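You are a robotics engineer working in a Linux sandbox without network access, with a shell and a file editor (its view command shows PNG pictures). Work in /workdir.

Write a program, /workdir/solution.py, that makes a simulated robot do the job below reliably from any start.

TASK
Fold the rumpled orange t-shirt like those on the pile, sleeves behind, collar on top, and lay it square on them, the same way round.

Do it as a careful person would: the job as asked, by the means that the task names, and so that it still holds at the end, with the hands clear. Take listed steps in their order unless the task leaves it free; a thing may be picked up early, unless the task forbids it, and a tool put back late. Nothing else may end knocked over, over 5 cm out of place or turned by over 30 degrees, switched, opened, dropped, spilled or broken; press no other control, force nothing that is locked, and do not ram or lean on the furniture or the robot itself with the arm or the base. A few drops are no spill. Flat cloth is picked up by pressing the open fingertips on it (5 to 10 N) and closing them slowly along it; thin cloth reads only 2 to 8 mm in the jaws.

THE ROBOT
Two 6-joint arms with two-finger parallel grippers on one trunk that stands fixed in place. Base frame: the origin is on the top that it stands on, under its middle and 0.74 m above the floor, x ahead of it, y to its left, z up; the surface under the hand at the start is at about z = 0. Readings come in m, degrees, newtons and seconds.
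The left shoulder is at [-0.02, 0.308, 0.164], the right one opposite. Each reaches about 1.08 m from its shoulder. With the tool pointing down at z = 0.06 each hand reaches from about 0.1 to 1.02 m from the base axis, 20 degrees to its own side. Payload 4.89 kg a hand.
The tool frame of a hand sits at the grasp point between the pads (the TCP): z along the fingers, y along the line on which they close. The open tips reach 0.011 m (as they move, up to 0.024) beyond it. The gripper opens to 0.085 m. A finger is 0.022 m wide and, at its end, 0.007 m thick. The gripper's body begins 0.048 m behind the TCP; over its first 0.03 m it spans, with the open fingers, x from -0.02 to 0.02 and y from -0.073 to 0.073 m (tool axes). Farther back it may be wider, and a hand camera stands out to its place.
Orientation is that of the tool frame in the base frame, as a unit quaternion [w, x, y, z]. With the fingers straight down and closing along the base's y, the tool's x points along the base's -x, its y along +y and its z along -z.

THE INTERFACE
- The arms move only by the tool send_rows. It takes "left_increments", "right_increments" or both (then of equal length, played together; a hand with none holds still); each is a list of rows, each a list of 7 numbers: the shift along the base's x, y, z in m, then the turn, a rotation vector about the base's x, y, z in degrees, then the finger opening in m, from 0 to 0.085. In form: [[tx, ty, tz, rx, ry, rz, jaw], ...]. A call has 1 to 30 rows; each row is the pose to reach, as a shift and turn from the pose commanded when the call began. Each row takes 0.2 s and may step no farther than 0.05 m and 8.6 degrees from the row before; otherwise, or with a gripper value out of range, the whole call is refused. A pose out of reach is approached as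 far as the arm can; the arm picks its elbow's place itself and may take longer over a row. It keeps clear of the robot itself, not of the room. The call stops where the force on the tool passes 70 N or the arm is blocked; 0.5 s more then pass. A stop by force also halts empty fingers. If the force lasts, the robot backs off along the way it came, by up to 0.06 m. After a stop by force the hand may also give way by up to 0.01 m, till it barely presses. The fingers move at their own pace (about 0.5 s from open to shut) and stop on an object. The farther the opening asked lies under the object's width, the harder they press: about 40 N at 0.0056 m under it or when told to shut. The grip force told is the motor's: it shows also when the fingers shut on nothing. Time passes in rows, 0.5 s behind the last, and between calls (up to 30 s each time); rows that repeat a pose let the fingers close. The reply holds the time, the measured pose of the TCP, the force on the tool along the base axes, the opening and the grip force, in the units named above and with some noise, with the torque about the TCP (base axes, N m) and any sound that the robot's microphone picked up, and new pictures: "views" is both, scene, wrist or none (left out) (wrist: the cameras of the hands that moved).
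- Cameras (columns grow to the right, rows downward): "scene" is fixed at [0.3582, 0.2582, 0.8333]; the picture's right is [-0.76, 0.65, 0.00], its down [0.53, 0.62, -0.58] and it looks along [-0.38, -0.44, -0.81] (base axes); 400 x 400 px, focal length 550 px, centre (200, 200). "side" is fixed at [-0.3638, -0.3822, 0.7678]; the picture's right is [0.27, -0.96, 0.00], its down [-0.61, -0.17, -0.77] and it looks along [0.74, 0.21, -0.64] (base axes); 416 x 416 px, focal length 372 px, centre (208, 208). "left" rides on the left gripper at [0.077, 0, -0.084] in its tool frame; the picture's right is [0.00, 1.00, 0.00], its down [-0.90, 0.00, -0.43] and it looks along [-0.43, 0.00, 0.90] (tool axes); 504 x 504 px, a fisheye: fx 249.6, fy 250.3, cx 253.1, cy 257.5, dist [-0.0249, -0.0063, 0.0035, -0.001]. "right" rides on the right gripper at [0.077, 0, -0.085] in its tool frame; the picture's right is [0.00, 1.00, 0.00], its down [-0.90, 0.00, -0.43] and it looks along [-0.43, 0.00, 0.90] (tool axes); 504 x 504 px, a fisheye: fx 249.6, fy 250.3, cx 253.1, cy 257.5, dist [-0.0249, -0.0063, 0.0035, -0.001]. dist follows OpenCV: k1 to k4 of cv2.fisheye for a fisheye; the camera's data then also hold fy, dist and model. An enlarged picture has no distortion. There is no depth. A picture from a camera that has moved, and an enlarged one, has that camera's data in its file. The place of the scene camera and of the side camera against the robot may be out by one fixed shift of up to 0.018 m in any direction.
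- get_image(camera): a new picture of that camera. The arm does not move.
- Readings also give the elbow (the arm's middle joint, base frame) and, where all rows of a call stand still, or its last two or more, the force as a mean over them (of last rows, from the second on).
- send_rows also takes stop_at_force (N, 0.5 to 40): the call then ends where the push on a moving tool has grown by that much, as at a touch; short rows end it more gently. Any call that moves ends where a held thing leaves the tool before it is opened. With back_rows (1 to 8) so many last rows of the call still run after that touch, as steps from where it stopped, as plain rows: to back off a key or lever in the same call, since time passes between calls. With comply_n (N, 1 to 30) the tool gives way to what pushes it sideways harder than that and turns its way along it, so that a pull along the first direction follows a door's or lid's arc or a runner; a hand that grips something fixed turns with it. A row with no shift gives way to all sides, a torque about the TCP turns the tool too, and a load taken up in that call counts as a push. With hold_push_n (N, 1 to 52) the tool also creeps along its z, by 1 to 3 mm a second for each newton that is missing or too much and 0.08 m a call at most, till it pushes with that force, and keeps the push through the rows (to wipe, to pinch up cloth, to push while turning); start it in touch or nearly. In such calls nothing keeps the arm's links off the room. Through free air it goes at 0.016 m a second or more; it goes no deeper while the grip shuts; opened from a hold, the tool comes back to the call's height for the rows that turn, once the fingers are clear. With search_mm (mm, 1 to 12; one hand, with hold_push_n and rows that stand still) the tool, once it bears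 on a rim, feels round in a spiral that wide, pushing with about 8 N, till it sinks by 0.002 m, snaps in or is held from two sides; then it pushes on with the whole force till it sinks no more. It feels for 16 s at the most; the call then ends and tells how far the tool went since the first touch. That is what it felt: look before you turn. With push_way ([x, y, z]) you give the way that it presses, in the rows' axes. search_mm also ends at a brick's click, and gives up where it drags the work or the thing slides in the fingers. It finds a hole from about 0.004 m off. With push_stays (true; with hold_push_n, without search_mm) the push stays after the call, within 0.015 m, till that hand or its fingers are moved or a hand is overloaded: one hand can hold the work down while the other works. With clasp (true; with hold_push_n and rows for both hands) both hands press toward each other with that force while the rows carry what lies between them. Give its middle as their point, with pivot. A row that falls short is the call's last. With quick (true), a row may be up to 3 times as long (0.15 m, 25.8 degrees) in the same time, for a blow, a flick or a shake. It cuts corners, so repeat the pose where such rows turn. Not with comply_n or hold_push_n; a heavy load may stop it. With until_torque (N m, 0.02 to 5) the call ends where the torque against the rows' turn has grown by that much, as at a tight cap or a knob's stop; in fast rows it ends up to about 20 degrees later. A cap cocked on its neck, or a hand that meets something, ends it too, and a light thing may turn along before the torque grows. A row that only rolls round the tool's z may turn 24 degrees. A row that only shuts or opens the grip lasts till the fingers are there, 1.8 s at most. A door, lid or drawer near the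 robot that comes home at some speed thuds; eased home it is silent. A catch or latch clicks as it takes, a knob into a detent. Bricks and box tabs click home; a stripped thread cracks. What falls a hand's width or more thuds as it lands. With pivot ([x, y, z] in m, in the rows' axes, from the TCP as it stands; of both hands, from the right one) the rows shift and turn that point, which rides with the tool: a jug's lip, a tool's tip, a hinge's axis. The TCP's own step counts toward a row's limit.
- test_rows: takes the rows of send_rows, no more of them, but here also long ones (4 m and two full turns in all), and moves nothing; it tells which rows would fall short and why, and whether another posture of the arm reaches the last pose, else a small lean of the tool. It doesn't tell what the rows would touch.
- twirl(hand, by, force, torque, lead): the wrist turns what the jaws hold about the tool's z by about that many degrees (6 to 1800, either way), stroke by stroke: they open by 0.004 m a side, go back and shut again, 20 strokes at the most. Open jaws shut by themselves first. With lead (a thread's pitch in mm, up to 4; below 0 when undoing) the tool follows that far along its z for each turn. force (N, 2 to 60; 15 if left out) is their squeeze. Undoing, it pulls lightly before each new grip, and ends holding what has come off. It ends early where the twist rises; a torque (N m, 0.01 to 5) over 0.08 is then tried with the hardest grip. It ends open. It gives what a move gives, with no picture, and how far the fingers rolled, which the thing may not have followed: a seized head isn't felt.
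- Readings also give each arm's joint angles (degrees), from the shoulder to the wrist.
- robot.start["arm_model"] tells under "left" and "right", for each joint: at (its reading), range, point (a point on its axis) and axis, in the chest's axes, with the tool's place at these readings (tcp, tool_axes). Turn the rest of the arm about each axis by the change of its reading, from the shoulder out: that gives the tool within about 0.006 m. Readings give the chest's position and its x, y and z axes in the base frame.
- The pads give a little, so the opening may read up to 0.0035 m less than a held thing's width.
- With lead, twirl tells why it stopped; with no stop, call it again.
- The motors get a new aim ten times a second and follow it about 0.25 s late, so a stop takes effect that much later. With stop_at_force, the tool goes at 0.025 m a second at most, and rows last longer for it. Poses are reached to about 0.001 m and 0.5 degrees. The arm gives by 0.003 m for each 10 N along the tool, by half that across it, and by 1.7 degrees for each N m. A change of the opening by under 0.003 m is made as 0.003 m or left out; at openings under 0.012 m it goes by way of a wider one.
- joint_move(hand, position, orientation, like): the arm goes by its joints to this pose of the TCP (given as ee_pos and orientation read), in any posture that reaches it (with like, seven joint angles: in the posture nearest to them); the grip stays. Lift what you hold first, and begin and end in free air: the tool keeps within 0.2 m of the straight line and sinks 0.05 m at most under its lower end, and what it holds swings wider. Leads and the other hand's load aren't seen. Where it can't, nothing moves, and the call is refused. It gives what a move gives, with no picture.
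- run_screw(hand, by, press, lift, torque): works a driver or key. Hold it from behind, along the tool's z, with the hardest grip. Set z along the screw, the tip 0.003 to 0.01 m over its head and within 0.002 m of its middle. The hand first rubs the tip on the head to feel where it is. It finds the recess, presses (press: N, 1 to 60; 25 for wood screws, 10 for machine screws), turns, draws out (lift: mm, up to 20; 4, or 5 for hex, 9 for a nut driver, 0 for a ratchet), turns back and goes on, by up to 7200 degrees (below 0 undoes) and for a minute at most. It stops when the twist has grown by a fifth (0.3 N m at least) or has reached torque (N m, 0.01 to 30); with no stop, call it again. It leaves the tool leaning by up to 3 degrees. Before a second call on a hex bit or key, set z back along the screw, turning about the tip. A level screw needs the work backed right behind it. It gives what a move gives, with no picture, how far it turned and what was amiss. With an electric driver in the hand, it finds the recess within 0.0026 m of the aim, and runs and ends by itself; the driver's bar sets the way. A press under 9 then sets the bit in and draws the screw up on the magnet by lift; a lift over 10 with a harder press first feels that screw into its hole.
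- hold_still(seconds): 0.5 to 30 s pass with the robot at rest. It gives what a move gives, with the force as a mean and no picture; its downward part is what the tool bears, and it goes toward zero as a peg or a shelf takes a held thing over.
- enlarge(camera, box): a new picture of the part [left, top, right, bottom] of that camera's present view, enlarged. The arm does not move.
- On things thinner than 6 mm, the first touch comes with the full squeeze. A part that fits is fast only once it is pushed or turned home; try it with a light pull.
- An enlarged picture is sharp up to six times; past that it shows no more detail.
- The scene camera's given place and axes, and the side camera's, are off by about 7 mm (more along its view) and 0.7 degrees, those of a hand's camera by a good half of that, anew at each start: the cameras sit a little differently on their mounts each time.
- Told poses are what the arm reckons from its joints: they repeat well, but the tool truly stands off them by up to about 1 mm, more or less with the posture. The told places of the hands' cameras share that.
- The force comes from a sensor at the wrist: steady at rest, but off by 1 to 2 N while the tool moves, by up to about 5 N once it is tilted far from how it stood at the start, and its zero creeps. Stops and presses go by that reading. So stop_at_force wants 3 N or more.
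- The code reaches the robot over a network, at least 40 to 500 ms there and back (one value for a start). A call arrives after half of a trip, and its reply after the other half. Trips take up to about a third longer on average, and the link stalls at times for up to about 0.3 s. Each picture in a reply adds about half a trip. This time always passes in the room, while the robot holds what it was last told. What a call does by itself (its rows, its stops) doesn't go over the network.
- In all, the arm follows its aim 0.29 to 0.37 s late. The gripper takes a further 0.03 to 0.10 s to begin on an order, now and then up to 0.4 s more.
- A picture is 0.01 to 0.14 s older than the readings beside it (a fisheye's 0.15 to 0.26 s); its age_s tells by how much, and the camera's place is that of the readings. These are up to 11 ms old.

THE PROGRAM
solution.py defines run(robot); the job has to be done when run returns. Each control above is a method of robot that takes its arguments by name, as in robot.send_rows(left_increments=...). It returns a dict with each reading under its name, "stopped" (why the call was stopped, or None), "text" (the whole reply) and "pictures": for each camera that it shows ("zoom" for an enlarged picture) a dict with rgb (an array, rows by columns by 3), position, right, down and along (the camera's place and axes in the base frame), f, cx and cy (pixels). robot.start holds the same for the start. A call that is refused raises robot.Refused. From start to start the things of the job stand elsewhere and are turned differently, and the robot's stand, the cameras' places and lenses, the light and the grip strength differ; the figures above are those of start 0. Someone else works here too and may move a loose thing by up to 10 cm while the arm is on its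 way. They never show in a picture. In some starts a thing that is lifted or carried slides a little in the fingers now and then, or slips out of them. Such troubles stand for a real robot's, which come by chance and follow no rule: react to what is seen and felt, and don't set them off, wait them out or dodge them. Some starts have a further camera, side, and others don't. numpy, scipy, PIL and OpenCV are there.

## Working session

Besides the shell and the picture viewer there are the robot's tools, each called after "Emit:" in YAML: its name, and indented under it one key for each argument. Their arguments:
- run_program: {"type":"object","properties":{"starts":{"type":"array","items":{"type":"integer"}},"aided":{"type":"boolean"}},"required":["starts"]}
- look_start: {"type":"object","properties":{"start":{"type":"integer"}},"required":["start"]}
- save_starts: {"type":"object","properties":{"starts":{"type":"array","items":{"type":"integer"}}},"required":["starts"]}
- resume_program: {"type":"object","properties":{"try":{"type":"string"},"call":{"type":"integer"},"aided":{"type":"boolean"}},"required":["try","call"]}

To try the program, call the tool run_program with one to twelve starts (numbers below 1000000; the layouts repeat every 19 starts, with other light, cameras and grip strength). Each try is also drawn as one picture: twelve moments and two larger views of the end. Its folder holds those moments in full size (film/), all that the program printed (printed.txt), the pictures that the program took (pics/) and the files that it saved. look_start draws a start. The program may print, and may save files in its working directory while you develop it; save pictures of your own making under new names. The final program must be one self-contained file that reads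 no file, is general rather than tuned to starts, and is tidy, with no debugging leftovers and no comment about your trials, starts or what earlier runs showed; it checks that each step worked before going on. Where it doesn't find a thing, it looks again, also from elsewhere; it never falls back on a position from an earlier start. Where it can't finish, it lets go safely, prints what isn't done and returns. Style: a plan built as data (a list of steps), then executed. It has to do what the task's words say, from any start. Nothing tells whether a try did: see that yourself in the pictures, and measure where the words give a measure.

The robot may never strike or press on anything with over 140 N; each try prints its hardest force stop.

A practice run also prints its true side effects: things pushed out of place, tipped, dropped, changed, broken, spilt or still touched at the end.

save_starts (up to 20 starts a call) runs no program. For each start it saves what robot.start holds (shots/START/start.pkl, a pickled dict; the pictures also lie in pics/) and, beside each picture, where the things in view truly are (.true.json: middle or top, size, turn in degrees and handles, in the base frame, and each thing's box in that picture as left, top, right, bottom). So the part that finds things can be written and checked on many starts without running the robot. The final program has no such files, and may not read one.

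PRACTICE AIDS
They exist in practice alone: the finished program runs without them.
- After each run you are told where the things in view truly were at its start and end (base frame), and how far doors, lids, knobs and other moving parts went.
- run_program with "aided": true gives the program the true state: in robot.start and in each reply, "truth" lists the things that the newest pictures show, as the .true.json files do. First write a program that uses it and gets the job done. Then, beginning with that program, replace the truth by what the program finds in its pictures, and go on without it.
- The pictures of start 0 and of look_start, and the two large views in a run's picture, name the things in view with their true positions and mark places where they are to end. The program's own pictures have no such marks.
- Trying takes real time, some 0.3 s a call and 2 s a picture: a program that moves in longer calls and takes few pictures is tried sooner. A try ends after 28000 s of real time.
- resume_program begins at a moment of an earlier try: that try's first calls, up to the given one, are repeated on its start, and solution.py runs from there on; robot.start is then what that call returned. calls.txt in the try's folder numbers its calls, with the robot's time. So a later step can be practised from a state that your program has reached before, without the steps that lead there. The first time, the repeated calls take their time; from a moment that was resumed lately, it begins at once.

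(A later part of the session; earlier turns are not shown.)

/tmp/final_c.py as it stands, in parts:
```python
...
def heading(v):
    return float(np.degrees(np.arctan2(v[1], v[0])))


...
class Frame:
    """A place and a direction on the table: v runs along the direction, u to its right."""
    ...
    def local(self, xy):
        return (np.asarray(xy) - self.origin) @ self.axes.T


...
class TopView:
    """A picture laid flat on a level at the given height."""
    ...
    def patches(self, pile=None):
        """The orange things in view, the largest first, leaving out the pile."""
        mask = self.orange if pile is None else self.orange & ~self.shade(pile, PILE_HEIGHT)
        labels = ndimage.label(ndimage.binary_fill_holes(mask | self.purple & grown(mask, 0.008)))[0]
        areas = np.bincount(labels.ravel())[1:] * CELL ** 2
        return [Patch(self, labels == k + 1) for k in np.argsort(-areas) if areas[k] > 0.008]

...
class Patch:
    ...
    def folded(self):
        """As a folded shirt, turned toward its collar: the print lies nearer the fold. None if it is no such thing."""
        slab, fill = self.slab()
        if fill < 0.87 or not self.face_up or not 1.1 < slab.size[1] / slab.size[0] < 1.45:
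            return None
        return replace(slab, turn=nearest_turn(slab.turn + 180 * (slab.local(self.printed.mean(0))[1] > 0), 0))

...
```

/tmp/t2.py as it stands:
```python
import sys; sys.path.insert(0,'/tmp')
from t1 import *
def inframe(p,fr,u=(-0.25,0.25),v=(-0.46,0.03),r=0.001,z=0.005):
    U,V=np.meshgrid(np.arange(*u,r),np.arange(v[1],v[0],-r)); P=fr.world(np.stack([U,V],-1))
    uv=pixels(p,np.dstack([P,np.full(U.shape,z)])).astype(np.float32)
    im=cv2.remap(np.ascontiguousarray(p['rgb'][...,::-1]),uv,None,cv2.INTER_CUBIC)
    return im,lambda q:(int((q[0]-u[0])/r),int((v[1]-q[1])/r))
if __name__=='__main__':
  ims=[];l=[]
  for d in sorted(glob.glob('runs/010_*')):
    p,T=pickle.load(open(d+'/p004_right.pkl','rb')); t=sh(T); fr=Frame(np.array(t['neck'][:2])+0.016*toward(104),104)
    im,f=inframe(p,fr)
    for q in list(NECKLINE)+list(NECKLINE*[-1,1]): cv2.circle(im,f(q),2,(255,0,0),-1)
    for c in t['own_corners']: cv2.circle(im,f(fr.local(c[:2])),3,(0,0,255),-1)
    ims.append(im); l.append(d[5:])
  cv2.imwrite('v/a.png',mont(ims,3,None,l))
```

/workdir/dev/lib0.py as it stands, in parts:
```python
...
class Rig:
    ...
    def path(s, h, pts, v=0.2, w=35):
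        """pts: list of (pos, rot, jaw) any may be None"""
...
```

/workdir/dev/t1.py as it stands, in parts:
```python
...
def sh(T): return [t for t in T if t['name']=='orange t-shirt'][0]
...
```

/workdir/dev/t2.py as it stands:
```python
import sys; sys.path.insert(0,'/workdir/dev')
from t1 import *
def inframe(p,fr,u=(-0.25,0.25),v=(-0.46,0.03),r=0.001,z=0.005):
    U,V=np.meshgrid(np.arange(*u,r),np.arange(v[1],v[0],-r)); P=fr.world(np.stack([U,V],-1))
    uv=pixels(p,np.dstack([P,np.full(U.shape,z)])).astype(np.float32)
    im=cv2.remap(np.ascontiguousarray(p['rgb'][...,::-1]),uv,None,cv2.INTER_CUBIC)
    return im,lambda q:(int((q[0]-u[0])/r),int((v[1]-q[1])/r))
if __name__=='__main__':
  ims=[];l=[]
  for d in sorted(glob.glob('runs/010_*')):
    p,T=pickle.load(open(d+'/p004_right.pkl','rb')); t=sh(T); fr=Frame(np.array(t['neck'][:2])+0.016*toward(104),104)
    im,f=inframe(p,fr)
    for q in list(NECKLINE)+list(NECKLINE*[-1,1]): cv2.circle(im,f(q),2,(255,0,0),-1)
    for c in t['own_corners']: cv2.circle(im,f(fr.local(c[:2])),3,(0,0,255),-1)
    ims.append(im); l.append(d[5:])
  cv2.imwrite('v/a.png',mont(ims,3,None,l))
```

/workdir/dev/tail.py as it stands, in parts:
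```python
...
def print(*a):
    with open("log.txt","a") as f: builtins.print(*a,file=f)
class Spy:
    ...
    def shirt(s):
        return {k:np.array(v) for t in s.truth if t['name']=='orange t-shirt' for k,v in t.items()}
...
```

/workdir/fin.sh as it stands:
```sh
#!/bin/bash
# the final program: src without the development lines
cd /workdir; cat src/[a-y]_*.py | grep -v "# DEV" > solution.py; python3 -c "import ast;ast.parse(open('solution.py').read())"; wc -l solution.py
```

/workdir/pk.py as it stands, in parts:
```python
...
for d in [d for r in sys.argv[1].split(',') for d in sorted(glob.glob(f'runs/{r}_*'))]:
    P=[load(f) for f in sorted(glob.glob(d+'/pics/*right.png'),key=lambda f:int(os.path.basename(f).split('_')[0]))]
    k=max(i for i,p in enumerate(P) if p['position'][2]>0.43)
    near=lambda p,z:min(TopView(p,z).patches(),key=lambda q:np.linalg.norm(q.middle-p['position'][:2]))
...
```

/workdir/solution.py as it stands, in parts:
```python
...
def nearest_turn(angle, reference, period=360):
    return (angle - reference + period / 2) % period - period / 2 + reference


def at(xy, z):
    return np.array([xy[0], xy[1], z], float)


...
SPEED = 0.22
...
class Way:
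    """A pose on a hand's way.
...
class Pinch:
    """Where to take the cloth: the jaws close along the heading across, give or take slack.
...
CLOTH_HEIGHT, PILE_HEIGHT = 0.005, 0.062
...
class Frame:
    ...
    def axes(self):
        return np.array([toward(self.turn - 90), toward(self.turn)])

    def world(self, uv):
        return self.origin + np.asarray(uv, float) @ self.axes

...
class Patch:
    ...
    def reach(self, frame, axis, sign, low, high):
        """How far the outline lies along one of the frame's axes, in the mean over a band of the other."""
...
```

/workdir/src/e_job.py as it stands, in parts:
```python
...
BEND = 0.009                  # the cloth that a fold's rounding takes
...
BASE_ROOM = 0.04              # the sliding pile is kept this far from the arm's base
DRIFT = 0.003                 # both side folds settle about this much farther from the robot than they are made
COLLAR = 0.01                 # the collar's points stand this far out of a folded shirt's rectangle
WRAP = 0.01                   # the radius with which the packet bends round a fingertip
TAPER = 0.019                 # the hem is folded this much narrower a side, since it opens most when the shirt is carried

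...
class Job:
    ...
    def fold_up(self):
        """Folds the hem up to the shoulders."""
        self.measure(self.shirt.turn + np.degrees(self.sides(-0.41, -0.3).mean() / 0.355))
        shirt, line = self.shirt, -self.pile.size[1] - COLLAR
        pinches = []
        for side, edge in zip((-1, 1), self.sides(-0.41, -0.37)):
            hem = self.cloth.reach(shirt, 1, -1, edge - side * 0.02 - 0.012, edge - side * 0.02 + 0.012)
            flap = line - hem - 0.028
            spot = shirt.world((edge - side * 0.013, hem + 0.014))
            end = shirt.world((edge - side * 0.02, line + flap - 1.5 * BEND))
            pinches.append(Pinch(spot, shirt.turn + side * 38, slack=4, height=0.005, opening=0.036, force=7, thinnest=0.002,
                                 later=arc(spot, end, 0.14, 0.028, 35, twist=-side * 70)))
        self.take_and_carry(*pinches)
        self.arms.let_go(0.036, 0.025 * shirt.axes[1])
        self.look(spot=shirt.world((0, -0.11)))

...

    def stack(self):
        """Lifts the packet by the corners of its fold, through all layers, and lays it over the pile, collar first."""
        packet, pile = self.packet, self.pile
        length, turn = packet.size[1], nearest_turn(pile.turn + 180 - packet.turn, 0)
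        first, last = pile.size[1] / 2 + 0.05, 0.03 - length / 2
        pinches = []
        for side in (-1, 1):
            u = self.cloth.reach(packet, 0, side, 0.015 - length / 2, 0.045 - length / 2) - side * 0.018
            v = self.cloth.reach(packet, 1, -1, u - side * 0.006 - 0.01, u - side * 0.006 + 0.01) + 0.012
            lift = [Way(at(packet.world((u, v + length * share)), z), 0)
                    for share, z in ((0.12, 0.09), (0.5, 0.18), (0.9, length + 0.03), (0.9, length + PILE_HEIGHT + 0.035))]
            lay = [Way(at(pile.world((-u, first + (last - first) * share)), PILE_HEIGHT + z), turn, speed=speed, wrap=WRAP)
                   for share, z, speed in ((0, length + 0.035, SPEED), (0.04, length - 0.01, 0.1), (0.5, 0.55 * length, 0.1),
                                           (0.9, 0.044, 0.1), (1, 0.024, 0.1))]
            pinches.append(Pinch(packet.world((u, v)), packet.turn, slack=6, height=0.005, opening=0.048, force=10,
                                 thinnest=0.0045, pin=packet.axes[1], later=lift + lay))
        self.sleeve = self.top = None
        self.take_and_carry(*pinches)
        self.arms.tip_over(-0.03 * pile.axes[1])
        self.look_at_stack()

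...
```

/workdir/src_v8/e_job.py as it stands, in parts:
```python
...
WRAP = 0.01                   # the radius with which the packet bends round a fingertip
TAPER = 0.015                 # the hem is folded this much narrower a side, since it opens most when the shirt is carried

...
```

```bash
cd /workdir; python3 - <<'E'
p='src/e_job.py'; s=open(p).read()
def rep(a,b):
    global s
    assert s.count(a)==1,(a,s.count(a)); s=s.replace(a,b)
rep("TAPER = 0.019 ","TAPER = 0.015 ")
rep("WRAP = 0.01  ","WRAP = 0.014 ")
rep("# both side folds settle about this much","# folded parts settle about this much")
rep("farther from the robot than they are made","farther from the robot than they are laid")
rep("end = shirt.world((edge - side * 0.02, line + flap - 1.5 * BEND))","end = shirt.world((edge - side * 0.02 - DRIFT, line + flap - 1.5 * BEND))")
a=s.index("    def stack(self):"); b=s.index("        self.sleeve = self.top = None")
s=s[:a]+'''    def fold_corner(self, side):
        """Where to pinch one corner of the packet's fold, in the packet's frame."""
        packet, half = self.packet, self.packet.size[1] / 2
        u = self.cloth.reach(packet, 0, side, 0.015 - half, 0.045 - half) - side * 0.018
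        return u, self.cloth.reach(packet, 1, -1, u - side * 0.006 - 0.01, u - side * 0.006 + 0.01) + 0.012

    def stack(self):
        """Lifts the packet by the corners of its fold, through all layers, and lays it over the pile, collar first.

        Where the fold is crooked, the hand from which less hangs stays lower, so that the collar's half hangs straight.
        """
        packet, pile = self.packet, self.pile
        length, turn = packet.size[1], nearest_turn(pile.turn + 180 - packet.turn, 0)
        first, last = pile.size[1] / 2 + 0.05, 0.028 - length / 2
        corners, pinches = np.array([self.fold_corner(side) for side in (-1, 1)]), []
        for u, v in corners:
            less = 0.8 * (v - corners[:, 1].mean())
            lift = [Way(at(packet.world((u, v + (length - less) * share)), z - less * share), 0)
                    for share, z in ((0.12, 0.09), (0.5, 0.18), (0.9, length + 0.03), (0.9, length + PILE_HEIGHT + 0.035))]
            lay = [Way(at(pile.world((-u, first + (last + less - first) * share)), PILE_HEIGHT + z - less * (1 - share)),
                       turn, speed=speed, wrap=WRAP)
                   for share, z, speed in ((0, length + 0.035, SPEED), (0.04, length - 0.01, 0.1), (0.5, 0.55 * length, 0.1),
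                                           (0.9, 0.044, 0.1), (1, 0.024, 0.1))]
            pinches.append(Pinch(packet.world((u, v)), packet.turn, slack=6, height=0.005, opening=0.048, force=10,
                                 thinnest=0.0045, pin=packet.axes[1], later=lift + lay))
'''+s[b:]
open(p,'w').write(s)
E
./mk.sh e19; bash /tmp/all.sh 2>&1 | tail -25 | tr '\n' ' '; ./fin.sh; cp solution.py /tmp/final_e.py; cp -r src src_v9; grep -n "^TAPER\|^WRAP\|^DRIFT" solution.py; awk 'length>130' solution.py | wc -l
```

```text
== 0 t=238 == 1 t=235 == 2 t=234 == 3 t=238 == 4 t=238 == 5 t=240 == 6 t=236 == 7 t=243 == 8 t=236 == 9 t=240 == 10 t=239 == 11 t=246 == 12 t=240 == 13 t=235 == 14 t=236 == 15 t=234 == 16 t=233 == 17 t=236 == 18 t=238 1290 solution.py
734:DRIFT = 0.003                 # folded parts settle about this much farther from the robot than they are laid
736:WRAP = 0.014                  # the radius with which the packet bends round a fingertip
737:TAPER = 0.015                 # the hem is folded this much narrower a side, since it opens most when the shirt is carried
0
```

Emit:
run_program:
  starts: [219,220,221,222,223,224,225,226,227,228,229,230]

```text
start 219: the program ran to its end; ended at 258 s after 100 calls; force stops 0; side effects: none; picture: runs/044_start219/film.png
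truly, at the start (base frame, m): orange t-shirt middle [0.171, -0.208, 0.026], its own corners (two of the hem, then the upper outer ends) [[0.182, -0.193, 0.001], [0.118, -0.211, 0.001], [0.077, -0.222, 0.005], [0.26, -0.164, 0.001]], the middle of its top edge [0.06, -0.178, 0.001], 24% lying open; yellow plug middle [0.164, 0.022, 0.008], turned -90.0 degrees; yellow plug middle [0.164, 0.13, 0.008], turned -90.0 degrees; yellow lead middle [0.13, 0.076, 0.003]; white plug middle [0.166, 0.174, 0.008], turned -90.0 degrees
truly, at the end (base frame, m): orange t-shirt middle [0.074, -0.674, 0.078], its own corners (two of the hem, then the upper outer ends) [[0.132, -0.603, 0.07], [0.158, -0.689, 0.068], [0.106, -0.722, 0.079], [0.084, -0.634, 0.087]], the middle of its top edge [0.191, -0.657, 0.064], 27% lying open; yellow plug middle [0.164, 0.13, 0.008], turned -90.0 degrees; folded orange t-shirt middle [0.082, -0.668, 0.052], turned -70.0 degrees; white plug middle [0.166, 0.174, 0.008], turned -90.0 degrees; folded orange t-shirt middle [0.092, -0.668, 0.031], turned -69.0 degrees; yellow plug middle [0.164, 0.022, 0.008], turned -90.0 degrees; yellow lead middle [0.13, 0.076, 0.003]; folded orange t-shirt middle [0.088, -0.668, 0.01], turned -70.0 degrees; wiring chart middle [0.497, 0.38, 0.133], turned -90.0 degrees; white plug middle [0.166, 0.282, 0.008], turned -90.0 degrees; white lead middle [0.13, 0.229, 0.003]

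start 220: the program ran to its end; ended at 228 s after 97 calls; force stops 0; side effects: none; picture: runs/044_start220/film.png
truly, at the start (base frame, m): orange t-shirt middle [0.182, -0.215, 0.026], its own corners (two of the hem, then the upper outer ends) [[0.188, -0.197, 0.001], [0.131, -0.233, 0.001], [0.096, -0.256, 0.005], [0.253, -0.147, 0.001]], the middle of its top edge [0.067, -0.219, 0.001], 24% lying open; folded orange t-shirt middle [0.076, -0.643, 0.052], turned -70.0 degrees; folded orange t-shirt middle [0.087, -0.643, 0.031], turned -69.0 degrees; folded orange t-shirt middle [0.08, -0.638, 0.01], turned -72.0 degrees; yellow plug middle [0.164, 0.022, 0.008], turned -90.0 degrees; yellow plug middle [0.164, 0.13, 0.008], turned -90.0 degrees
truly, at the end (base frame, m): orange t-shirt middle [0.069, -0.653, 0.077], its own corners (two of the hem, then the upper outer ends) [[0.12, -0.577, 0.078], [0.18, -0.678, 0.073], [0.118, -0.69, 0.079], [0.066, -0.623, 0.081]], the middle of its top edge [0.179, -0.636, 0.064], 28% lying open; yellow plug middle [0.164, 0.13, 0.008], turned -90.0 degrees; white plug middle [0.166, 0.174, 0.008], turned -90.0 degrees; folded orange t-shirt middle [0.077, -0.648, 0.052], turned -70.0 degrees; yellow plug middle [0.164, 0.022, 0.008], turned -90.0 degrees; folded orange t-shirt middle [0.087, -0.647, 0.031], turned -69.0 degrees; yellow lead middle [0.13, 0.076, 0.003]; wiring chart middle [0.497, 0.38, 0.133], turned -90.0 degrees; folded orange t-shirt middle [0.085, -0.646, 0.01], turned -70.0 degrees; white plug middle [0.166, 0.282, 0.008], turned -90.0 degrees; white lead middle [0.13, 0.229, 0.003]

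start 221: the program ran to its end; ended at 237 s after 98 calls; force stops 0; side effects: none; picture: runs/044_start221/film.png
truly, at the start (base frame, m): orange t-shirt middle [0.181, -0.136, 0.026], its own corners (two of the hem, then the upper outer ends) [[0.189, -0.119, 0.001], [0.13, -0.151, 0.001], [0.093, -0.172, 0.005], [0.257, -0.073, 0.001]], the middle of its top edge [0.066, -0.133, 0.001], 24% lying open; yellow plug middle [0.164, 0.022, 0.008], turned -90.0 degrees; folded orange t-shirt middle [0.074, -0.666, 0.052], turned -83.0 degrees; folded orange t-shirt middle [0.086, -0.662, 0.031], turned -82.0 degrees; folded orange t-shirt middle [0.08, -0.658, 0.01], turned -84.0 degrees; yellow plug middle [0.164, 0.13, 0.008], turned -90.0 degrees
truly, at the end (base frame, m): orange t-shirt middle [0.063, -0.674, 0.076], its own corners (two of the hem, then the upper outer ends) [[0.141, -0.623, 0.068], [0.145, -0.722, 0.071], [0.123, -0.717, 0.08], [0.072, -0.643, 0.081]], the middle of its top edge [0.177, -0.663, 0.064], 28% lying open; yellow plug middle [0.164, 0.13, 0.008], turned -90.0 degrees; white plug middle [0.166, 0.174, 0.008], turned -90.0 degrees; folded orange t-shirt middle [0.073, -0.674, 0.052], turned -84.0 degrees; yellow plug middle [0.164, 0.022, 0.008], turned -90.0 degrees; folded orange t-shirt middle [0.086, -0.669, 0.031], turned -83.0 degrees; yellow lead middle [0.13, 0.076, 0.003]; folded orange t-shirt middle [0.083, -0.669, 0.01], turned -83.0 degrees; wiring chart middle [0.497, 0.38, 0.133], turned -90.0 degrees; white plug middle [0.166, 0.282, 0.008], turned -90.0 degrees; white lead middle [0.13, 0.229, 0.003]

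start 222: the program ran to its end; ended at 297 s after 107 calls; force stops 0; side effects: none; picture: runs/044_start222/film.png
truly, at the start (base frame, m): orange t-shirt middle [0.267, -0.086, 0.026], its own corners (two of the hem, then the upper outer ends) [[0.272, -0.068, 0.001], [0.217, -0.105, 0.001], [0.182, -0.13, 0.005], [0.336, -0.015, 0.001]], the middle of its top edge [0.152, -0.094, 0.001], 24% lying open; yellow plug middle [0.214, 0.072, 0.008], turned -90.0 degrees; folded orange t-shirt middle [0.159, -0.631, 0.052], turned -98.0 degrees; folded orange t-shirt middle [0.169, -0.64, 0.031], turned -97.0 degrees
truly, at the end (base frame, m): orange t-shirt middle [0.149, -0.629, 0.075], its own corners (two of the hem, then the upper outer ends) [[0.241, -0.569, 0.067], [0.194, -0.684, 0.084], [0.169, -0.684, 0.071], [0.168, -0.648, 0.073]], the middle of its top edge [0.272, -0.631, 0.064], 30% lying open; folded orange t-shirt middle [0.163, -0.635, 0.052], turned -99.0 degrees; folded orange t-shirt middle [0.171, -0.644, 0.031], turned -98.0 degrees; yellow plug middle [0.214, 0.072, 0.008], turned -90.0 degrees; yellow plug middle [0.214, 0.18, 0.008], turned -90.0 degrees; folded orange t-shirt middle [0.168, -0.642, 0.01], turned -99.0 degrees; white plug middle [0.217, 0.224, 0.008], turned -90.0 degrees; yellow lead middle [0.18, 0.126, 0.003]; white lead middle [0.18, 0.279, 0.003]; white plug middle [0.217, 0.332, 0.008], turned -90.0 degrees; wiring chart middle [0.547, 0.43, 0.133], turned -90.0 degrees

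start 223: the program ran to its end; ended at 255 s after 105 calls; force stops 0; side effects: none; picture: runs/044_start223/film.png
truly, at the start (base frame, m): orange t-shirt middle [0.109, -0.175, 0.026], its own corners (two of the hem, then the upper outer ends) [[0.114, -0.157, 0.001], [0.059, -0.194, 0.001], [0.024, -0.218, 0.005], [0.179, -0.105, 0.001]], the middle of its top edge [-0.006, -0.181, 0.001], 24% lying open; yellow plug middle [0.164, 0.022, 0.008], turned -90.0 degrees; folded orange t-shirt middle [0.143, -0.638, 0.052], turned -86.0 degrees; folded orange t-shirt middle [0.156, -0.635, 0.031], turned -85.0 degrees
truly, at the end (base frame, m): orange t-shirt middle [0.135, -0.647, 0.077], its own corners (two of the hem, then the upper outer ends) [[0.199, -0.606, 0.071], [0.206, -0.667, 0.074], [0.21, -0.717, 0.066], [0.142, -0.632, 0.07]], the middle of its top edge [0.255, -0.637, 0.064], 29% lying open; folded orange t-shirt middle [0.143, -0.644, 0.052], turned -86.0 degrees; folded orange t-shirt middle [0.157, -0.64, 0.031], turned -85.0 degrees; folded orange t-shirt middle [0.154, -0.639, 0.01], turned -85.0 degrees; yellow plug middle [0.164, 0.13, 0.008], turned -90.0 degrees; white plug middle [0.167, 0.174, 0.008], turned -90.0 degrees; yellow plug middle [0.164, 0.022, 0.008], turned -90.0 degrees; yellow lead middle [0.13, 0.076, 0.003]; wiring chart middle [0.497, 0.38, 0.133], turned -90.0 degrees; white plug middle [0.167, 0.282, 0.008], turned -90.0 degrees; white lead middle [0.13, 0.229, 0.003]

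start 224: the program ran to its end; ended at 254 s after 96 calls; force stops 0; side effects: none; picture: runs/044_start224/film.png
truly, at the start (base frame, m): orange t-shirt middle [0.164, -0.159, 0.026], its own corners (two of the hem, then the upper outer ends) [[0.175, -0.144, 0.001], [0.11, -0.16, 0.001], [0.069, -0.17, 0.005], [0.253, -0.117, 0.001]], the middle of its top edge [0.053, -0.125, 0.001], 24% lying open; yellow plug middle [0.214, 0.072, 0.008], turned -90.0 degrees; folded orange t-shirt middle [0.194, -0.648, 0.052], turned -69.0 degrees; folded orange t-shirt middle [0.204, -0.649, 0.031], turned -67.0 degrees; yellow lead middle [0.18, 0.126, 0.003]; folded orange t-shirt middle [0.197, -0.644, 0.01], turned -70.0 degrees; yellow plug middle [0.214, 0.18, 0.008], turned -90.0 degrees
truly, at the end (base frame, m): orange t-shirt middle [0.183, -0.648, 0.077], its own corners (two of the hem, then the upper outer ends) [[0.248, -0.563, 0.066], [0.274, -0.655, 0.068], [0.232, -0.694, 0.077], [0.186, -0.598, 0.082]], the middle of its top edge [0.286, -0.605, 0.064], 28% lying open; folded orange t-shirt middle [0.192, -0.646, 0.052], turned -69.0 degrees; folded orange t-shirt middle [0.203, -0.646, 0.031], turned -68.0 degrees; folded orange t-shirt middle [0.199, -0.643, 0.01], turned -69.0 degrees; yellow plug middle [0.214, 0.072, 0.008], turned -90.0 degrees; yellow plug middle [0.214, 0.18, 0.008], turned -90.0 degrees; white plug middle [0.216, 0.224, 0.008], turned -90.0 degrees; yellow lead middle [0.18, 0.126, 0.003]; white lead middle [0.18, 0.279, 0.003]; white plug middle [0.216, 0.332, 0.008], turned -90.0 degrees; wiring chart middle [0.547, 0.43, 0.133], turned -90.0 degrees

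start 225: the program ran to its end; ended at 271 s after 98 calls; force stops 0; side effects: none; picture: runs/044_start225/film.png
truly, at the start (base frame, m): orange t-shirt middle [0.24, -0.134, 0.026], its own corners (two of the hem, then the upper outer ends) [[0.252, -0.119, 0.001], [0.187, -0.135, 0.001], [0.146, -0.145, 0.005], [0.33, -0.092, 0.001]], the middle of its top edge [0.13, -0.101, 0.001], 24% lying open; folded orange t-shirt middle [0.226, -0.602, 0.052], turned -71.0 degrees; folded orange t-shirt middle [0.237, -0.601, 0.031], turned -70.0 degrees; folded orange t-shirt middle [0.23, -0.596, 0.01], turned -73.0 degrees
truly, at the end (base frame, m): orange t-shirt middle [0.219, -0.605, 0.077], its own corners (two of the hem, then the upper outer ends) [[0.29, -0.525, 0.067], [0.302, -0.644, 0.083], [0.247, -0.656, 0.072], [0.223, -0.56, 0.089]], the middle of its top edge [0.329, -0.58, 0.064], 29% lying open; folded orange t-shirt middle [0.228, -0.605, 0.052], turned -73.0 degrees; folded orange t-shirt middle [0.24, -0.602, 0.031], turned -72.0 degrees; folded orange t-shirt middle [0.236, -0.599, 0.01], turned -74.0 degrees; yellow plug middle [0.214, 0.072, 0.008], turned -90.0 degrees; yellow plug middle [0.214, 0.18, 0.008], turned -90.0 degrees; white plug middle [0.217, 0.224, 0.008], turned -90.0 degrees; yellow lead middle [0.18, 0.126, 0.003]; white lead middle [0.18, 0.279, 0.003]; white plug middle [0.217, 0.332, 0.008], turned -90.0 degrees; wiring chart middle [0.547, 0.43, 0.133], turned -90.0 degrees

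start 226: the program ran to its end; ended at 254 s after 97 calls; force stops 0; side effects: none; picture: runs/044_start226/film.png
truly, at the start (base frame, m): orange t-shirt middle [0.263, -0.092, 0.026], its own corners (two of the hem, then the upper outer ends) [[0.267, -0.073, 0.001], [0.215, -0.115, 0.001], [0.182, -0.141, 0.005], [0.327, -0.016, 0.001]], the middle of its top edge [0.149, -0.107, 0.001], 24% lying open; folded orange t-shirt middle [0.157, -0.645, 0.052], turned -91.0 degrees; folded orange t-shirt middle [0.169, -0.647, 0.031], turned -90.0 degrees; folded orange t-shirt middle [0.162, -0.644, 0.01], turned -93.0 degrees
truly, at the end (base frame, m): orange t-shirt middle [0.16, -0.651, 0.077], its own corners (two of the hem, then the upper outer ends) [[0.253, -0.561, 0.073], [0.226, -0.683, 0.085], [0.192, -0.7, 0.08], [0.2, -0.597, 0.081]], the middle of its top edge [0.274, -0.677, 0.062], 29% lying open; folded orange t-shirt middle [0.161, -0.648, 0.052], turned -91.0 degrees; folded orange t-shirt middle [0.173, -0.649, 0.031], turned -90.0 degrees; yellow plug middle [0.214, 0.072, 0.008], turned -90.0 degrees; yellow plug middle [0.214, 0.18, 0.008], turned -90.0 degrees; folded orange t-shirt middle [0.168, -0.648, 0.01], turned -90.0 degrees; white plug middle [0.216, 0.224, 0.008], turned -90.0 degrees; yellow lead middle [0.18, 0.126, 0.003]; white lead middle [0.18, 0.279, 0.003]; white plug middle [0.216, 0.332, 0.008], turned -90.0 degrees; wiring chart middle [0.547, 0.43, 0.133], turned -90.0 degrees

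start 227: the program ran to its end; ended at 257 s after 106 calls; force stops 0; side effects: none; picture: runs/044_start227/film.png
truly, at the start (base frame, m): orange t-shirt middle [0.093, -0.188, 0.026], its own corners (two of the hem, then the upper outer ends) [[0.102, -0.172, 0.001], [0.04, -0.197, 0.001], [0.001, -0.213, 0.005], [0.176, -0.134, 0.001]], the middle of its top edge [-0.021, -0.171, 0.001], 24% lying open; folded orange t-shirt middle [0.135, -0.694, 0.052], turned -81.0 degrees; folded orange t-shirt middle [0.147, -0.689, 0.031], turned -80.0 degrees; yellow plug middle [0.164, 0.022, 0.008], turned -90.0 degrees; folded orange t-shirt middle [0.14, -0.684, 0.01], turned -83.0 degrees; yellow plug middle [0.164, 0.13, 0.008], turned -90.0 degrees; wiring chart middle [0.497, 0.38, 0.133], turned -90.0 degrees; white plug middle [0.166, 0.174, 0.008], turned -90.0 degrees; yellow lead middle [0.13, 0.076, 0.003]
truly, at the end (base frame, m): orange t-shirt middle [0.128, -0.696, 0.078], its own corners (two of the hem, then the upper outer ends) [[0.189, -0.591, 0.067], [0.193, -0.697, 0.078], [0.189, -0.758, 0.076], [0.148, -0.647, 0.07]], the middle of its top edge [0.237, -0.673, 0.064], 27% lying open; folded orange t-shirt middle [0.135, -0.697, 0.052], turned -82.0 degrees; folded orange t-shirt middle [0.147, -0.691, 0.031], turned -81.0 degrees; folded orange t-shirt middle [0.145, -0.69, 0.01], turned -82.0 degrees; yellow plug middle [0.164, 0.13, 0.008], turned -90.0 degrees; white plug middle [0.166, 0.174, 0.008], turned -90.0 degrees; yellow plug middle [0.164, 0.022, 0.008], turned -90.0 degrees; yellow lead middle [0.13, 0.076, 0.003]; wiring chart middle [0.497, 0.38, 0.133], turned -90.0 degrees; white plug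 middle [0.166, 0.282, 0.008], turned -90.0 degrees; white lead middle [0.13, 0.229, 0.003]

start 228: the program ran to its end; ended at 261 s after 105 calls; force stops 0; side effects: none; picture: runs/044_start228/film.png
truly, at the start (base frame, m): orange t-shirt middle [0.213, -0.163, 0.026], its own corners (two of the hem, then the upper outer ends) [[0.222, -0.146, 0.001], [0.16, -0.173, 0.001], [0.122, -0.189, 0.005], [0.295, -0.107, 0.001]], the middle of its top edge [0.099, -0.148, 0.001], 24% lying open; yellow plug middle [0.164, 0.022, 0.008], turned -90.0 degrees; yellow plug middle [0.164, 0.13, 0.008], turned -90.0 degrees
truly, at the end (base frame, m): orange t-shirt middle [0.105, -0.687, 0.077], its own corners (two of the hem, then the upper outer ends) [[0.193, -0.663, 0.069], [0.167, -0.732, 0.076], [0.143, -0.754, 0.08], [0.115, -0.651, 0.081]], the middle of its top edge [0.221, -0.716, 0.064], 27% lying open; folded orange t-shirt middle [0.119, -0.692, 0.052], turned -105.0 degrees; folded orange t-shirt middle [0.128, -0.7, 0.031], turned -104.0 degrees; folded orange t-shirt middle [0.125, -0.697, 0.01], turned -105.0 degrees; yellow plug middle [0.164, 0.13, 0.008], turned -90.0 degrees; white plug middle [0.167, 0.174, 0.008], turned -90.0 degrees; yellow plug middle [0.164, 0.022, 0.008], turned -90.0 degrees; yellow lead middle [0.13, 0.076, 0.003]; wiring chart middle [0.497, 0.38, 0.133], turned -90.0 degrees; white plug middle [0.167, 0.282, 0.008], turned -90.0 degrees; white lead middle [0.13, 0.229, 0.003]

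start 229: the program ran to its end; ended at 245 s after 94 calls; force stops 0; side effects: none; picture: runs/044_start229/film.png
truly, at the start (base frame, m): orange t-shirt middle [0.15, -0.148, 0.026], its own corners (two of the hem, then the upper outer ends) [[0.162, -0.133, 0.001], [0.096, -0.146, 0.001], [0.055, -0.154, 0.005], [0.241, -0.11, 0.001]], the middle of its top edge [0.041, -0.109, 0.001], 24% lying open; folded orange t-shirt middle [0.153, -0.624, 0.052], turned -79.0 degrees; folded orange t-shirt middle [0.165, -0.619, 0.031], turned -78.0 degrees; folded orange t-shirt middle [0.158, -0.615, 0.01], turned -80.0 degrees; yellow plug middle [0.164, 0.022, 0.008], turned -90.0 degrees; yellow plug middle [0.164, 0.13, 0.008], turned -90.0 degrees
truly, at the end (base frame, m): orange t-shirt middle [0.148, -0.637, 0.077], its own corners (two of the hem, then the upper outer ends) [[0.221, -0.572, 0.07], [0.251, -0.657, 0.067], [0.22, -0.68, 0.078], [0.153, -0.588, 0.081]], the middle of its top edge [0.26, -0.619, 0.064], 27% lying open; folded orange t-shirt middle [0.154, -0.635, 0.052], turned -79.0 degrees; folded orange t-shirt middle [0.167, -0.628, 0.031], turned -79.0 degrees; folded orange t-shirt middle [0.165, -0.627, 0.01], turned -79.0 degrees; yellow plug middle [0.164, 0.13, 0.008], turned -90.0 degrees; white plug middle [0.166, 0.174, 0.008], turned -90.0 degrees; yellow plug middle [0.164, 0.022, 0.008], turned -90.0 degrees; yellow lead middle [0.13, 0.076, 0.003]; wiring chart middle [0.497, 0.38, 0.133], turned -90.0 degrees; white plug middle [0.166, 0.282, 0.008], turned -90.0 degrees; white lead middle [0.13, 0.229, 0.003]

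start 230: the program ran to its end; ended at 268 s after 107 calls; force stops 0; side effects: none; picture: runs/044_start230/film.png
truly, at the start (base frame, m): orange t-shirt middle [0.255, -0.073, 0.026], its own corners (two of the hem, then the upper outer ends) [[0.261, -0.056, 0.001], [0.204, -0.091, 0.001], [0.169, -0.113, 0.005], [0.327, -0.006, 0.001]], the middle of its top edge [0.14, -0.076, 0.001], 24% lying open; folded orange t-shirt middle [0.147, -0.652, 0.052], turned -75.0 degrees; folded orange t-shirt middle [0.158, -0.648, 0.031], turned -74.0 degrees; folded orange t-shirt middle [0.151, -0.643, 0.01], turned -77.0 degrees; yellow plug middle [0.214, 0.072, 0.008], turned -90.0 degrees; yellow plug middle [0.214, 0.18, 0.008], turned -90.0 degrees; yellow lead middle [0.18, 0.126, 0.003]
truly, at the end (base frame, m): orange t-shirt middle [0.132, -0.658, 0.077], its own corners (two of the hem, then the upper outer ends) [[0.197, -0.576, 0.068], [0.214, -0.679, 0.075], [0.155, -0.71, 0.079], [0.167, -0.624, 0.072]], the middle of its top edge [0.246, -0.636, 0.064], 28% lying open; folded orange t-shirt middle [0.142, -0.651, 0.052], turned -74.0 degrees; yellow plug middle [0.214, 0.072, 0.008], turned -90.0 degrees; yellow plug middle [0.214, 0.18, 0.008], turned -90.0 degrees; folded orange t-shirt middle [0.154, -0.648, 0.031], turned -74.0 degrees; white plug middle [0.216, 0.224, 0.008], turned -90.0 degrees; folded orange t-shirt middle [0.151, -0.646, 0.01], turned -74.0 degrees; yellow lead middle [0.18, 0.126, 0.003]; white lead middle [0.18, 0.279, 0.003]; white plug middle [0.216, 0.332, 0.008], turned -90.0 degrees; wiring chart middle [0.547, 0.43, 0.133], turned -90.0 degrees
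```

```bash
cd /workdir; python3 pk.py 044; cp v/a.png v/b.png; python3 ev.py 044
```

```text
['turn', 'bare', 'du', 'dv', 'pkturn', 'u0', 'u1', 'dv_edge', 'necku', 'neckv', 'pile', 'width']
044_start226 [-4.7, 2.9, 13.8, 21.2, 4.5, -73.8, 72.9, -1.6, -0.4, 224.9, 0.0, 180.0]
044_start220 [-4.6, 0.4, 6.1, 14.3, 3.0, -73.7, 73.6, -3.2, -6.0, 221.7, 23.0, 180.7]
044_start219 [-4.5, 0.6, 10.5, 13.5, 0.4, -71.0, 70.4, -1.4, -11.5, 224.1, 22.0, 174.1]
044_start230 [-2.8, -0.8, 3.0, 10.8, 3.3, -74.2, 74.3, -1.2, -9.4, 216.1, 19.0, 183.7]
044_start223 [-2.5, -0.2, 3.9, 15.0, 8.0, -69.2, 69.4, -10.1, 2.1, 224.9, 8.0, 176.3]
044_start225 [-2.1, -0.2, 0.7, 12.0, 5.4, -77.9, 77.2, -3.2, 1.2, 216.5, 21.0, 191.6]
044_start222 [-0.1, -1.3, -13.5, 12.6, 3.5, -77.6, 78.4, -3.9, 0.9, 218.0, -4.0, 191.0]
044_start229 [0.8, -0.6, 5.0, 12.0, 4.7, -70.0, 70.0, -7.8, -1.1, 221.8, 13.0, 177.3]
044_start224 [1.0, -0.1, -8.5, 11.6, 1.4, -75.5, 73.6, 0.1, -5.1, 219.0, 24.0, 183.2]
044_start221 [1.2, 0.2, 2.6, 11.2, 2.6, -71.8, 72.8, -2.2, -1.1, 221.8, 8.0, 177.1]
044_start228 [1.9, 0.2, 1.0, 10.5, 4.0, -70.5, 69.3, -6.2, -5.3, 220.0, -12.0, 173.9]
044_start227 [2.8, -0.5, 4.0, 14.0, 6.9, -66.0, 63.2, -8.0, 4.3, 220.9, 12.0, 167.1]
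mean [ -1.1   0.    2.4  13.2   4.  -72.6  72.1  -4.1  -2.6 220.8  11.2 179.7]
corr turn [ 1.   -0.49 -0.52 -0.54  0.19  0.32 -0.36 -0.35  0.41 -0.3  -0.33 -0.27]
corr du [-0.52  0.69  1.    0.55  0.1   0.47 -0.44 -0.07 -0.18  0.64  0.13 -0.52]
044_start219 pile 0.177 x 0.211 shirt 0.186 x 0.225 edges off (mm) [3, -4, 8, 5] farthest [ 8 16] bulge 12 print turn -4.5 | 0 setbacks
044_start220 pile 0.178 x 0.211 shirt 0.192 x 0.220 edges off (mm) [8, 3, 4, 1] farthest [11 13] bulge 12 print turn -4.6 | 0 setbacks
044_start221 pile 0.174 x 0.206 shirt 0.181 x 0.221 edges off (mm) [0, 3, 9, 1] farthest [ 6 12] bulge 9 print turn 1.2 | 0 setbacks
044_start222 pile 0.176 x 0.208 shirt 0.192 x 0.226 edges off (mm) [13, 2, 11, 4] farthest [18 15] bulge 10 print turn -0.1 | 0 setbacks
044_start223 pile 0.179 x 0.210 shirt 0.189 x 0.232 edges off (mm) [1, 6, 9, 9] farthest [13 20] bulge 10 print turn -2.5 | 0 setbacks
044_start224 pile 0.174 x 0.206 shirt 0.183 x 0.217 edges off (mm) [5, 2, 5, 1] farthest [ 8 11] bulge 8 print turn 1.0 | 0 setbacks
044_start225 pile 0.173 x 0.206 shirt 0.192 x 0.216 edges off (mm) [12, 7, 3, 0] farthest [14 12] bulge 12 print turn -2.1 | 0 setbacks
044_start226 pile 0.177 x 0.211 shirt 0.198 x 0.227 edges off (mm) [5, 9, 3, 9] farthest [16 18] bulge 11 print turn -4.7 | 0 setbacks
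044_start227 pile 0.175 x 0.207 shirt 0.184 x 0.220 edges off (mm) [8, -3, 5, 1] farthest [15 14] bulge 11 print turn 2.8 | 0 setbacks
044_start228 pile 0.175 x 0.208 shirt 0.174 x 0.224 edges off (mm) [1, -6, 9, 4] farthest [ 7 14] bulge 9 print turn 1.9 | 0 setbacks
044_start229 pile 0.178 x 0.211 shirt 0.187 x 0.221 edges off (mm) [-2, 4, 4, 2] farthest [ 9 12] bulge 8 print turn 0.8 | 0 setbacks
044_start230 pile 0.174 x 0.206 shirt 0.185 x 0.218 edges off (mm) [5, 5, 4, 2] farthest [ 9 15] bulge 12 print turn -2.8 | 0 setbacks
```

View /workdir/v/a.png

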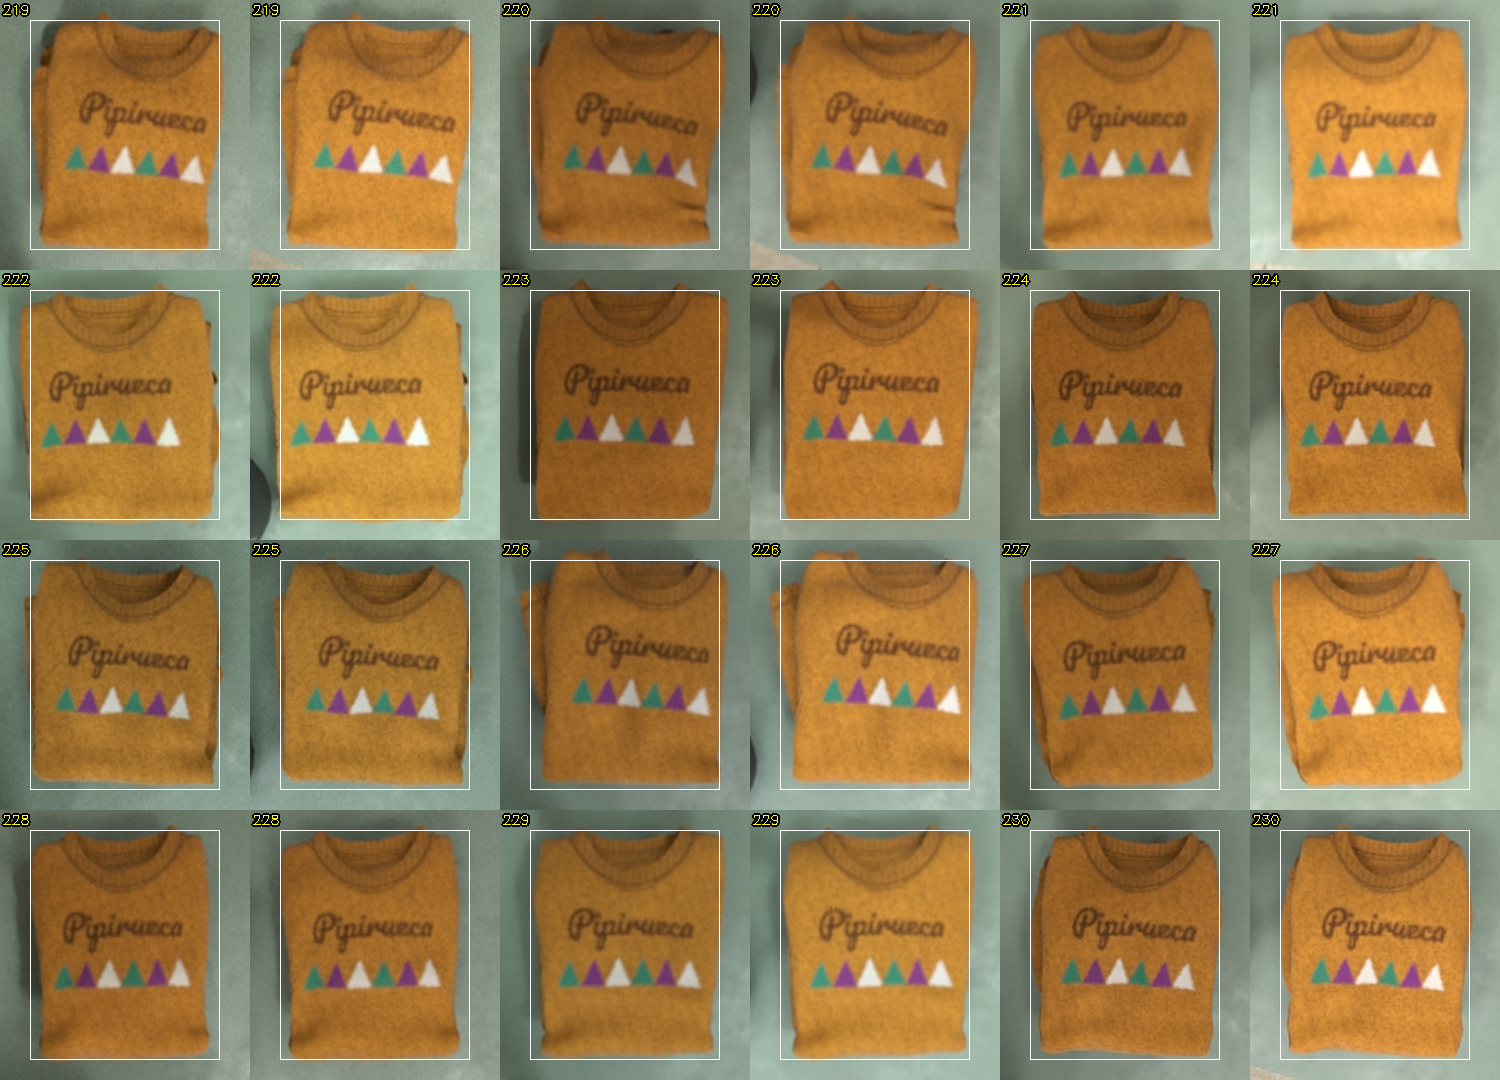

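View /workdir/v/b.png

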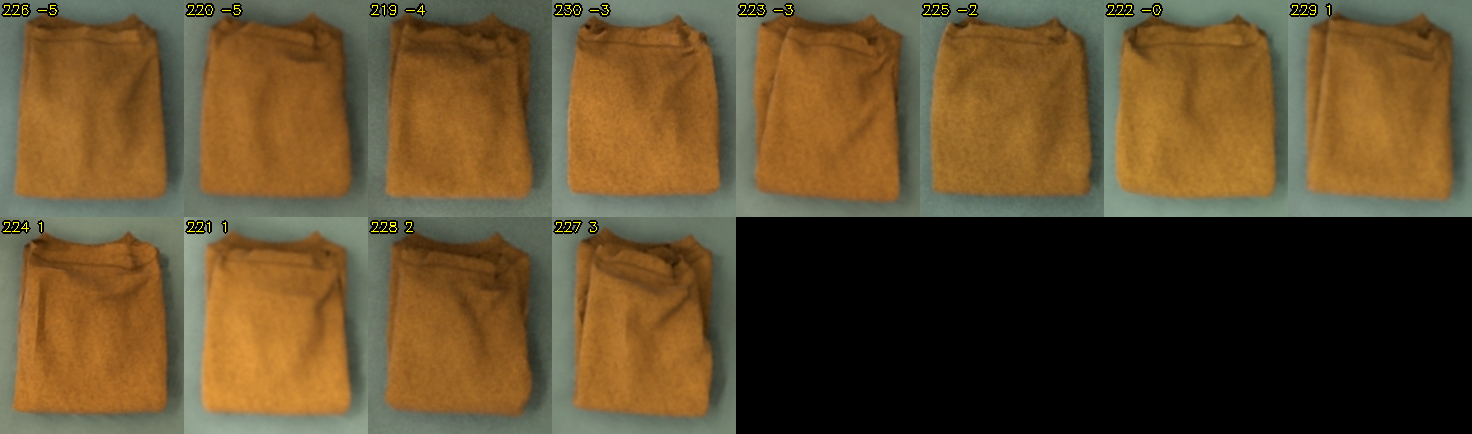

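```bash
cd /workdir; ls shots | tr '\n' ' '; cat > /tmp/pb.py <<'E'
import sys; sys.path.insert(0,'/workdir/dev')
from t2 import *
def load(f):
    p=json.load(open(f[:-3]+'json')); p={k:np.array(v) if isinstance(v,list) else v for k,v in p.items()}; p['rgb']=cv2.imread(f)[...,::-1]; return p
tr={}
for f in glob.glob('shots/*/pics/*.true.json'):
    J=json.load(open(f)); J=J if isinstance(J,list) else J.get('things',J)
    for t in J:
        if t['name'].startswith('folded') and t['middle'][2]>0.045: tr[int(f.split('/')[1])%19]=t
print(len(tr),list(tr.values())[0])
R=[];ims=[]
for d in sorted(glob.glob('runs/04[234]_*')):
    t=tr.get(int(d.split('start')[1])%19)
    if not t: continue
    P=[load(f) for f in sorted(glob.glob(d+'/pics/*right.png'),key=lambda f:int(os.path.basename(f).split('_')[0]))][1:]
    k=min(i for i,p in enumerate(P) if p['position'][2]>0.43); p=P[k-1]
    key=[k for k in t if 'turn' in k or 'yaw' in k][0]
    fr=Frame(np.array(t['middle'][:2]),t[key]+90)
    q=[q for q in TopView(p,PILE_HEIGHT).patches() if q.folded()][0]; s=q.folded()
    pr=fr.local(q.printed); m=pr.mean(0); uv=fr.local(q.outline)
    R.append([*(1000*fr.local(s.origin)),s.turn-fr.turn,heading(pr[pr[:,0]>m[0]].mean(0)-pr[pr[:,0]<m[0]].mean(0)),*(1000*uv.min(0)),*(1000*uv.max(0))])
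    if len(ims)<3:
        im,f=inframe(p,fr,(-0.125,0.125),(-0.135,0.135),0.0007,0.055); cv2.rectangle(im,f((-0.0945,0.1145)),f((0.0945,-0.1145)),(255,255,255),1); ims.append(im)
R=np.array(R); print(len(R),'u v turn printturn min max'); print(R.mean(0),R.std(0),sep='\n')
P=[load(f) for f in sorted(glob.glob('runs/044_start226/pics/*right.png'),key=lambda f:int(os.path.basename(f).split('_')[0]))]
k=max(i for i,p in enumerate(P) if p['position'][2]>0.43); i=max(i for i in range(k) if P[i]['position'][2]<0.43)
q=min(TopView(P[i],PILE_HEIGHT).patches(),key=lambda q:np.linalg.norm(q.middle-P[i]['position'][:2])); s=q.folded()
im,f=inframe(P[i],s,(-0.125,0.125),(-0.135,0.135),0.0007,0.062)
for x in q.outline: cv2.circle(im,f(s.local(x)),1,(255,255,255),-1)
for x in q.printed: cv2.circle(im,f(s.local(x)),1,(0,255,255),-1)
cv2.imwrite('v/b.png',np.hstack(ims+[im]))
p,T=pickle.load(open(sorted(glob.glob('runs/010_*'))[0]+'/p004_right.pkl','rb')); print(sh(T))
E
python3 /tmp/pb.py
```

```text
0 1 10 11 12 13 14 15 16 17 18 2 3 4 5 6 7 8 9 Traceback (most recent call last):
  File "/tmp/pb.py", line 9, in <module>
    if t['name'].startswith('folded') and t['middle'][2]>0.045: tr[int(f.split('/')[1])%19]=t
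                                          ~^^^^^^^^^^
KeyError: 'middle'
```

View /workdir/v/b.png

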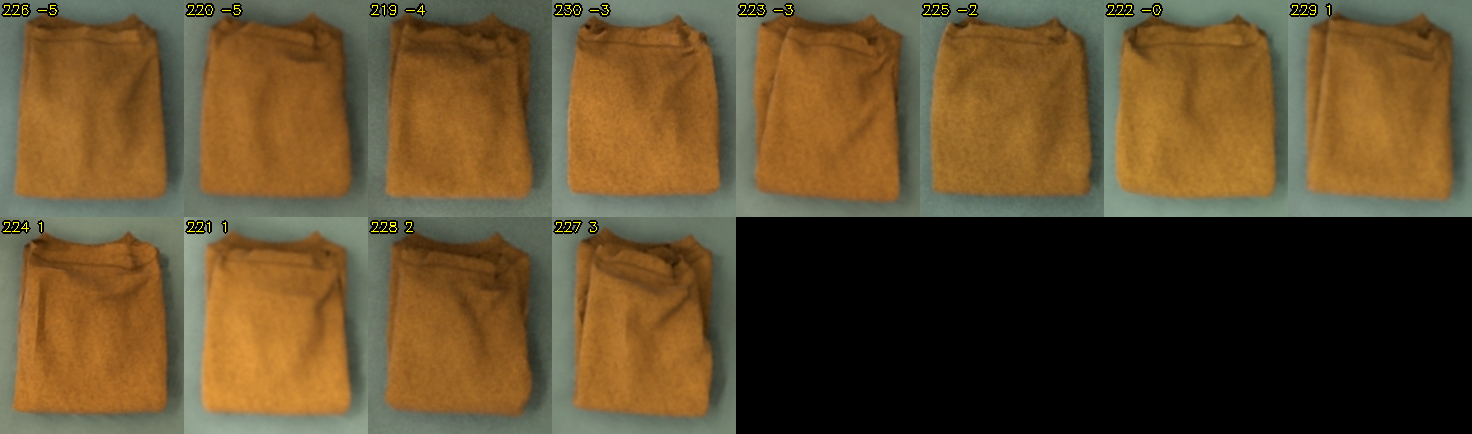

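```bash
cd /workdir; python3 -c "
import json,glob
for f in glob.glob('shots/*/pics/*.true.json'):
    J=json.load(open(f))
    t=[t for t in J if t['name'].startswith('folded')]
    if t: print(t[0]); print([x for x in J if x['name']=='orange t-shirt']); break
"
```

```text
Traceback (most recent call last):
  File "<string>", line 5, in <module>
    t=[t for t in J if t['name'].startswith('folded')]
                       ~^^^^^^^^
TypeError: string indices must be integers, not 'str'
```

```bash
cd /workdir; python3 -c "
import json,glob
for f in glob.glob('shots/*/pics/*.true.json'):
    J=json.load(open(f)); T=J['things']
    t=[t for t in T if t['name'].startswith('folded')]
    if t: print(J.keys(),t[0]); print([x for x in T if x['name']=='orange t-shirt']); break
"
```

```text
dict_keys(['time_s', 'things']) {'name': 'folded orange t-shirt', 'centre': [0.17, -0.738, 0.052], 'size': [0.189, 0.229, 0.021], 'yaw': -104.0, 'tilt': 0, 'foot_top_z': [0.042, 0.062], 'box': [0, 75, 82, 125]}
[{'name': 'orange t-shirt', 'centre': [0.122, -0.167, 0.026], 'corners': [[0.11, -0.283, 0.005], [0.212, -0.212, 0.031], [0.191, -0.05, 0.008], [0.008, -0.156, 0.008]], 'top_z': 0.073, 'own_corners': [[0.125, -0.148, 0.001], [0.076, -0.193, 0.001], [0.045, -0.222, 0.005], [0.18, -0.087, 0.001]], 'lies_open': 0.24, 'neck': [0.01, -0.191, 0.001], 'box': [81, 229, 227, 365]}]
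```

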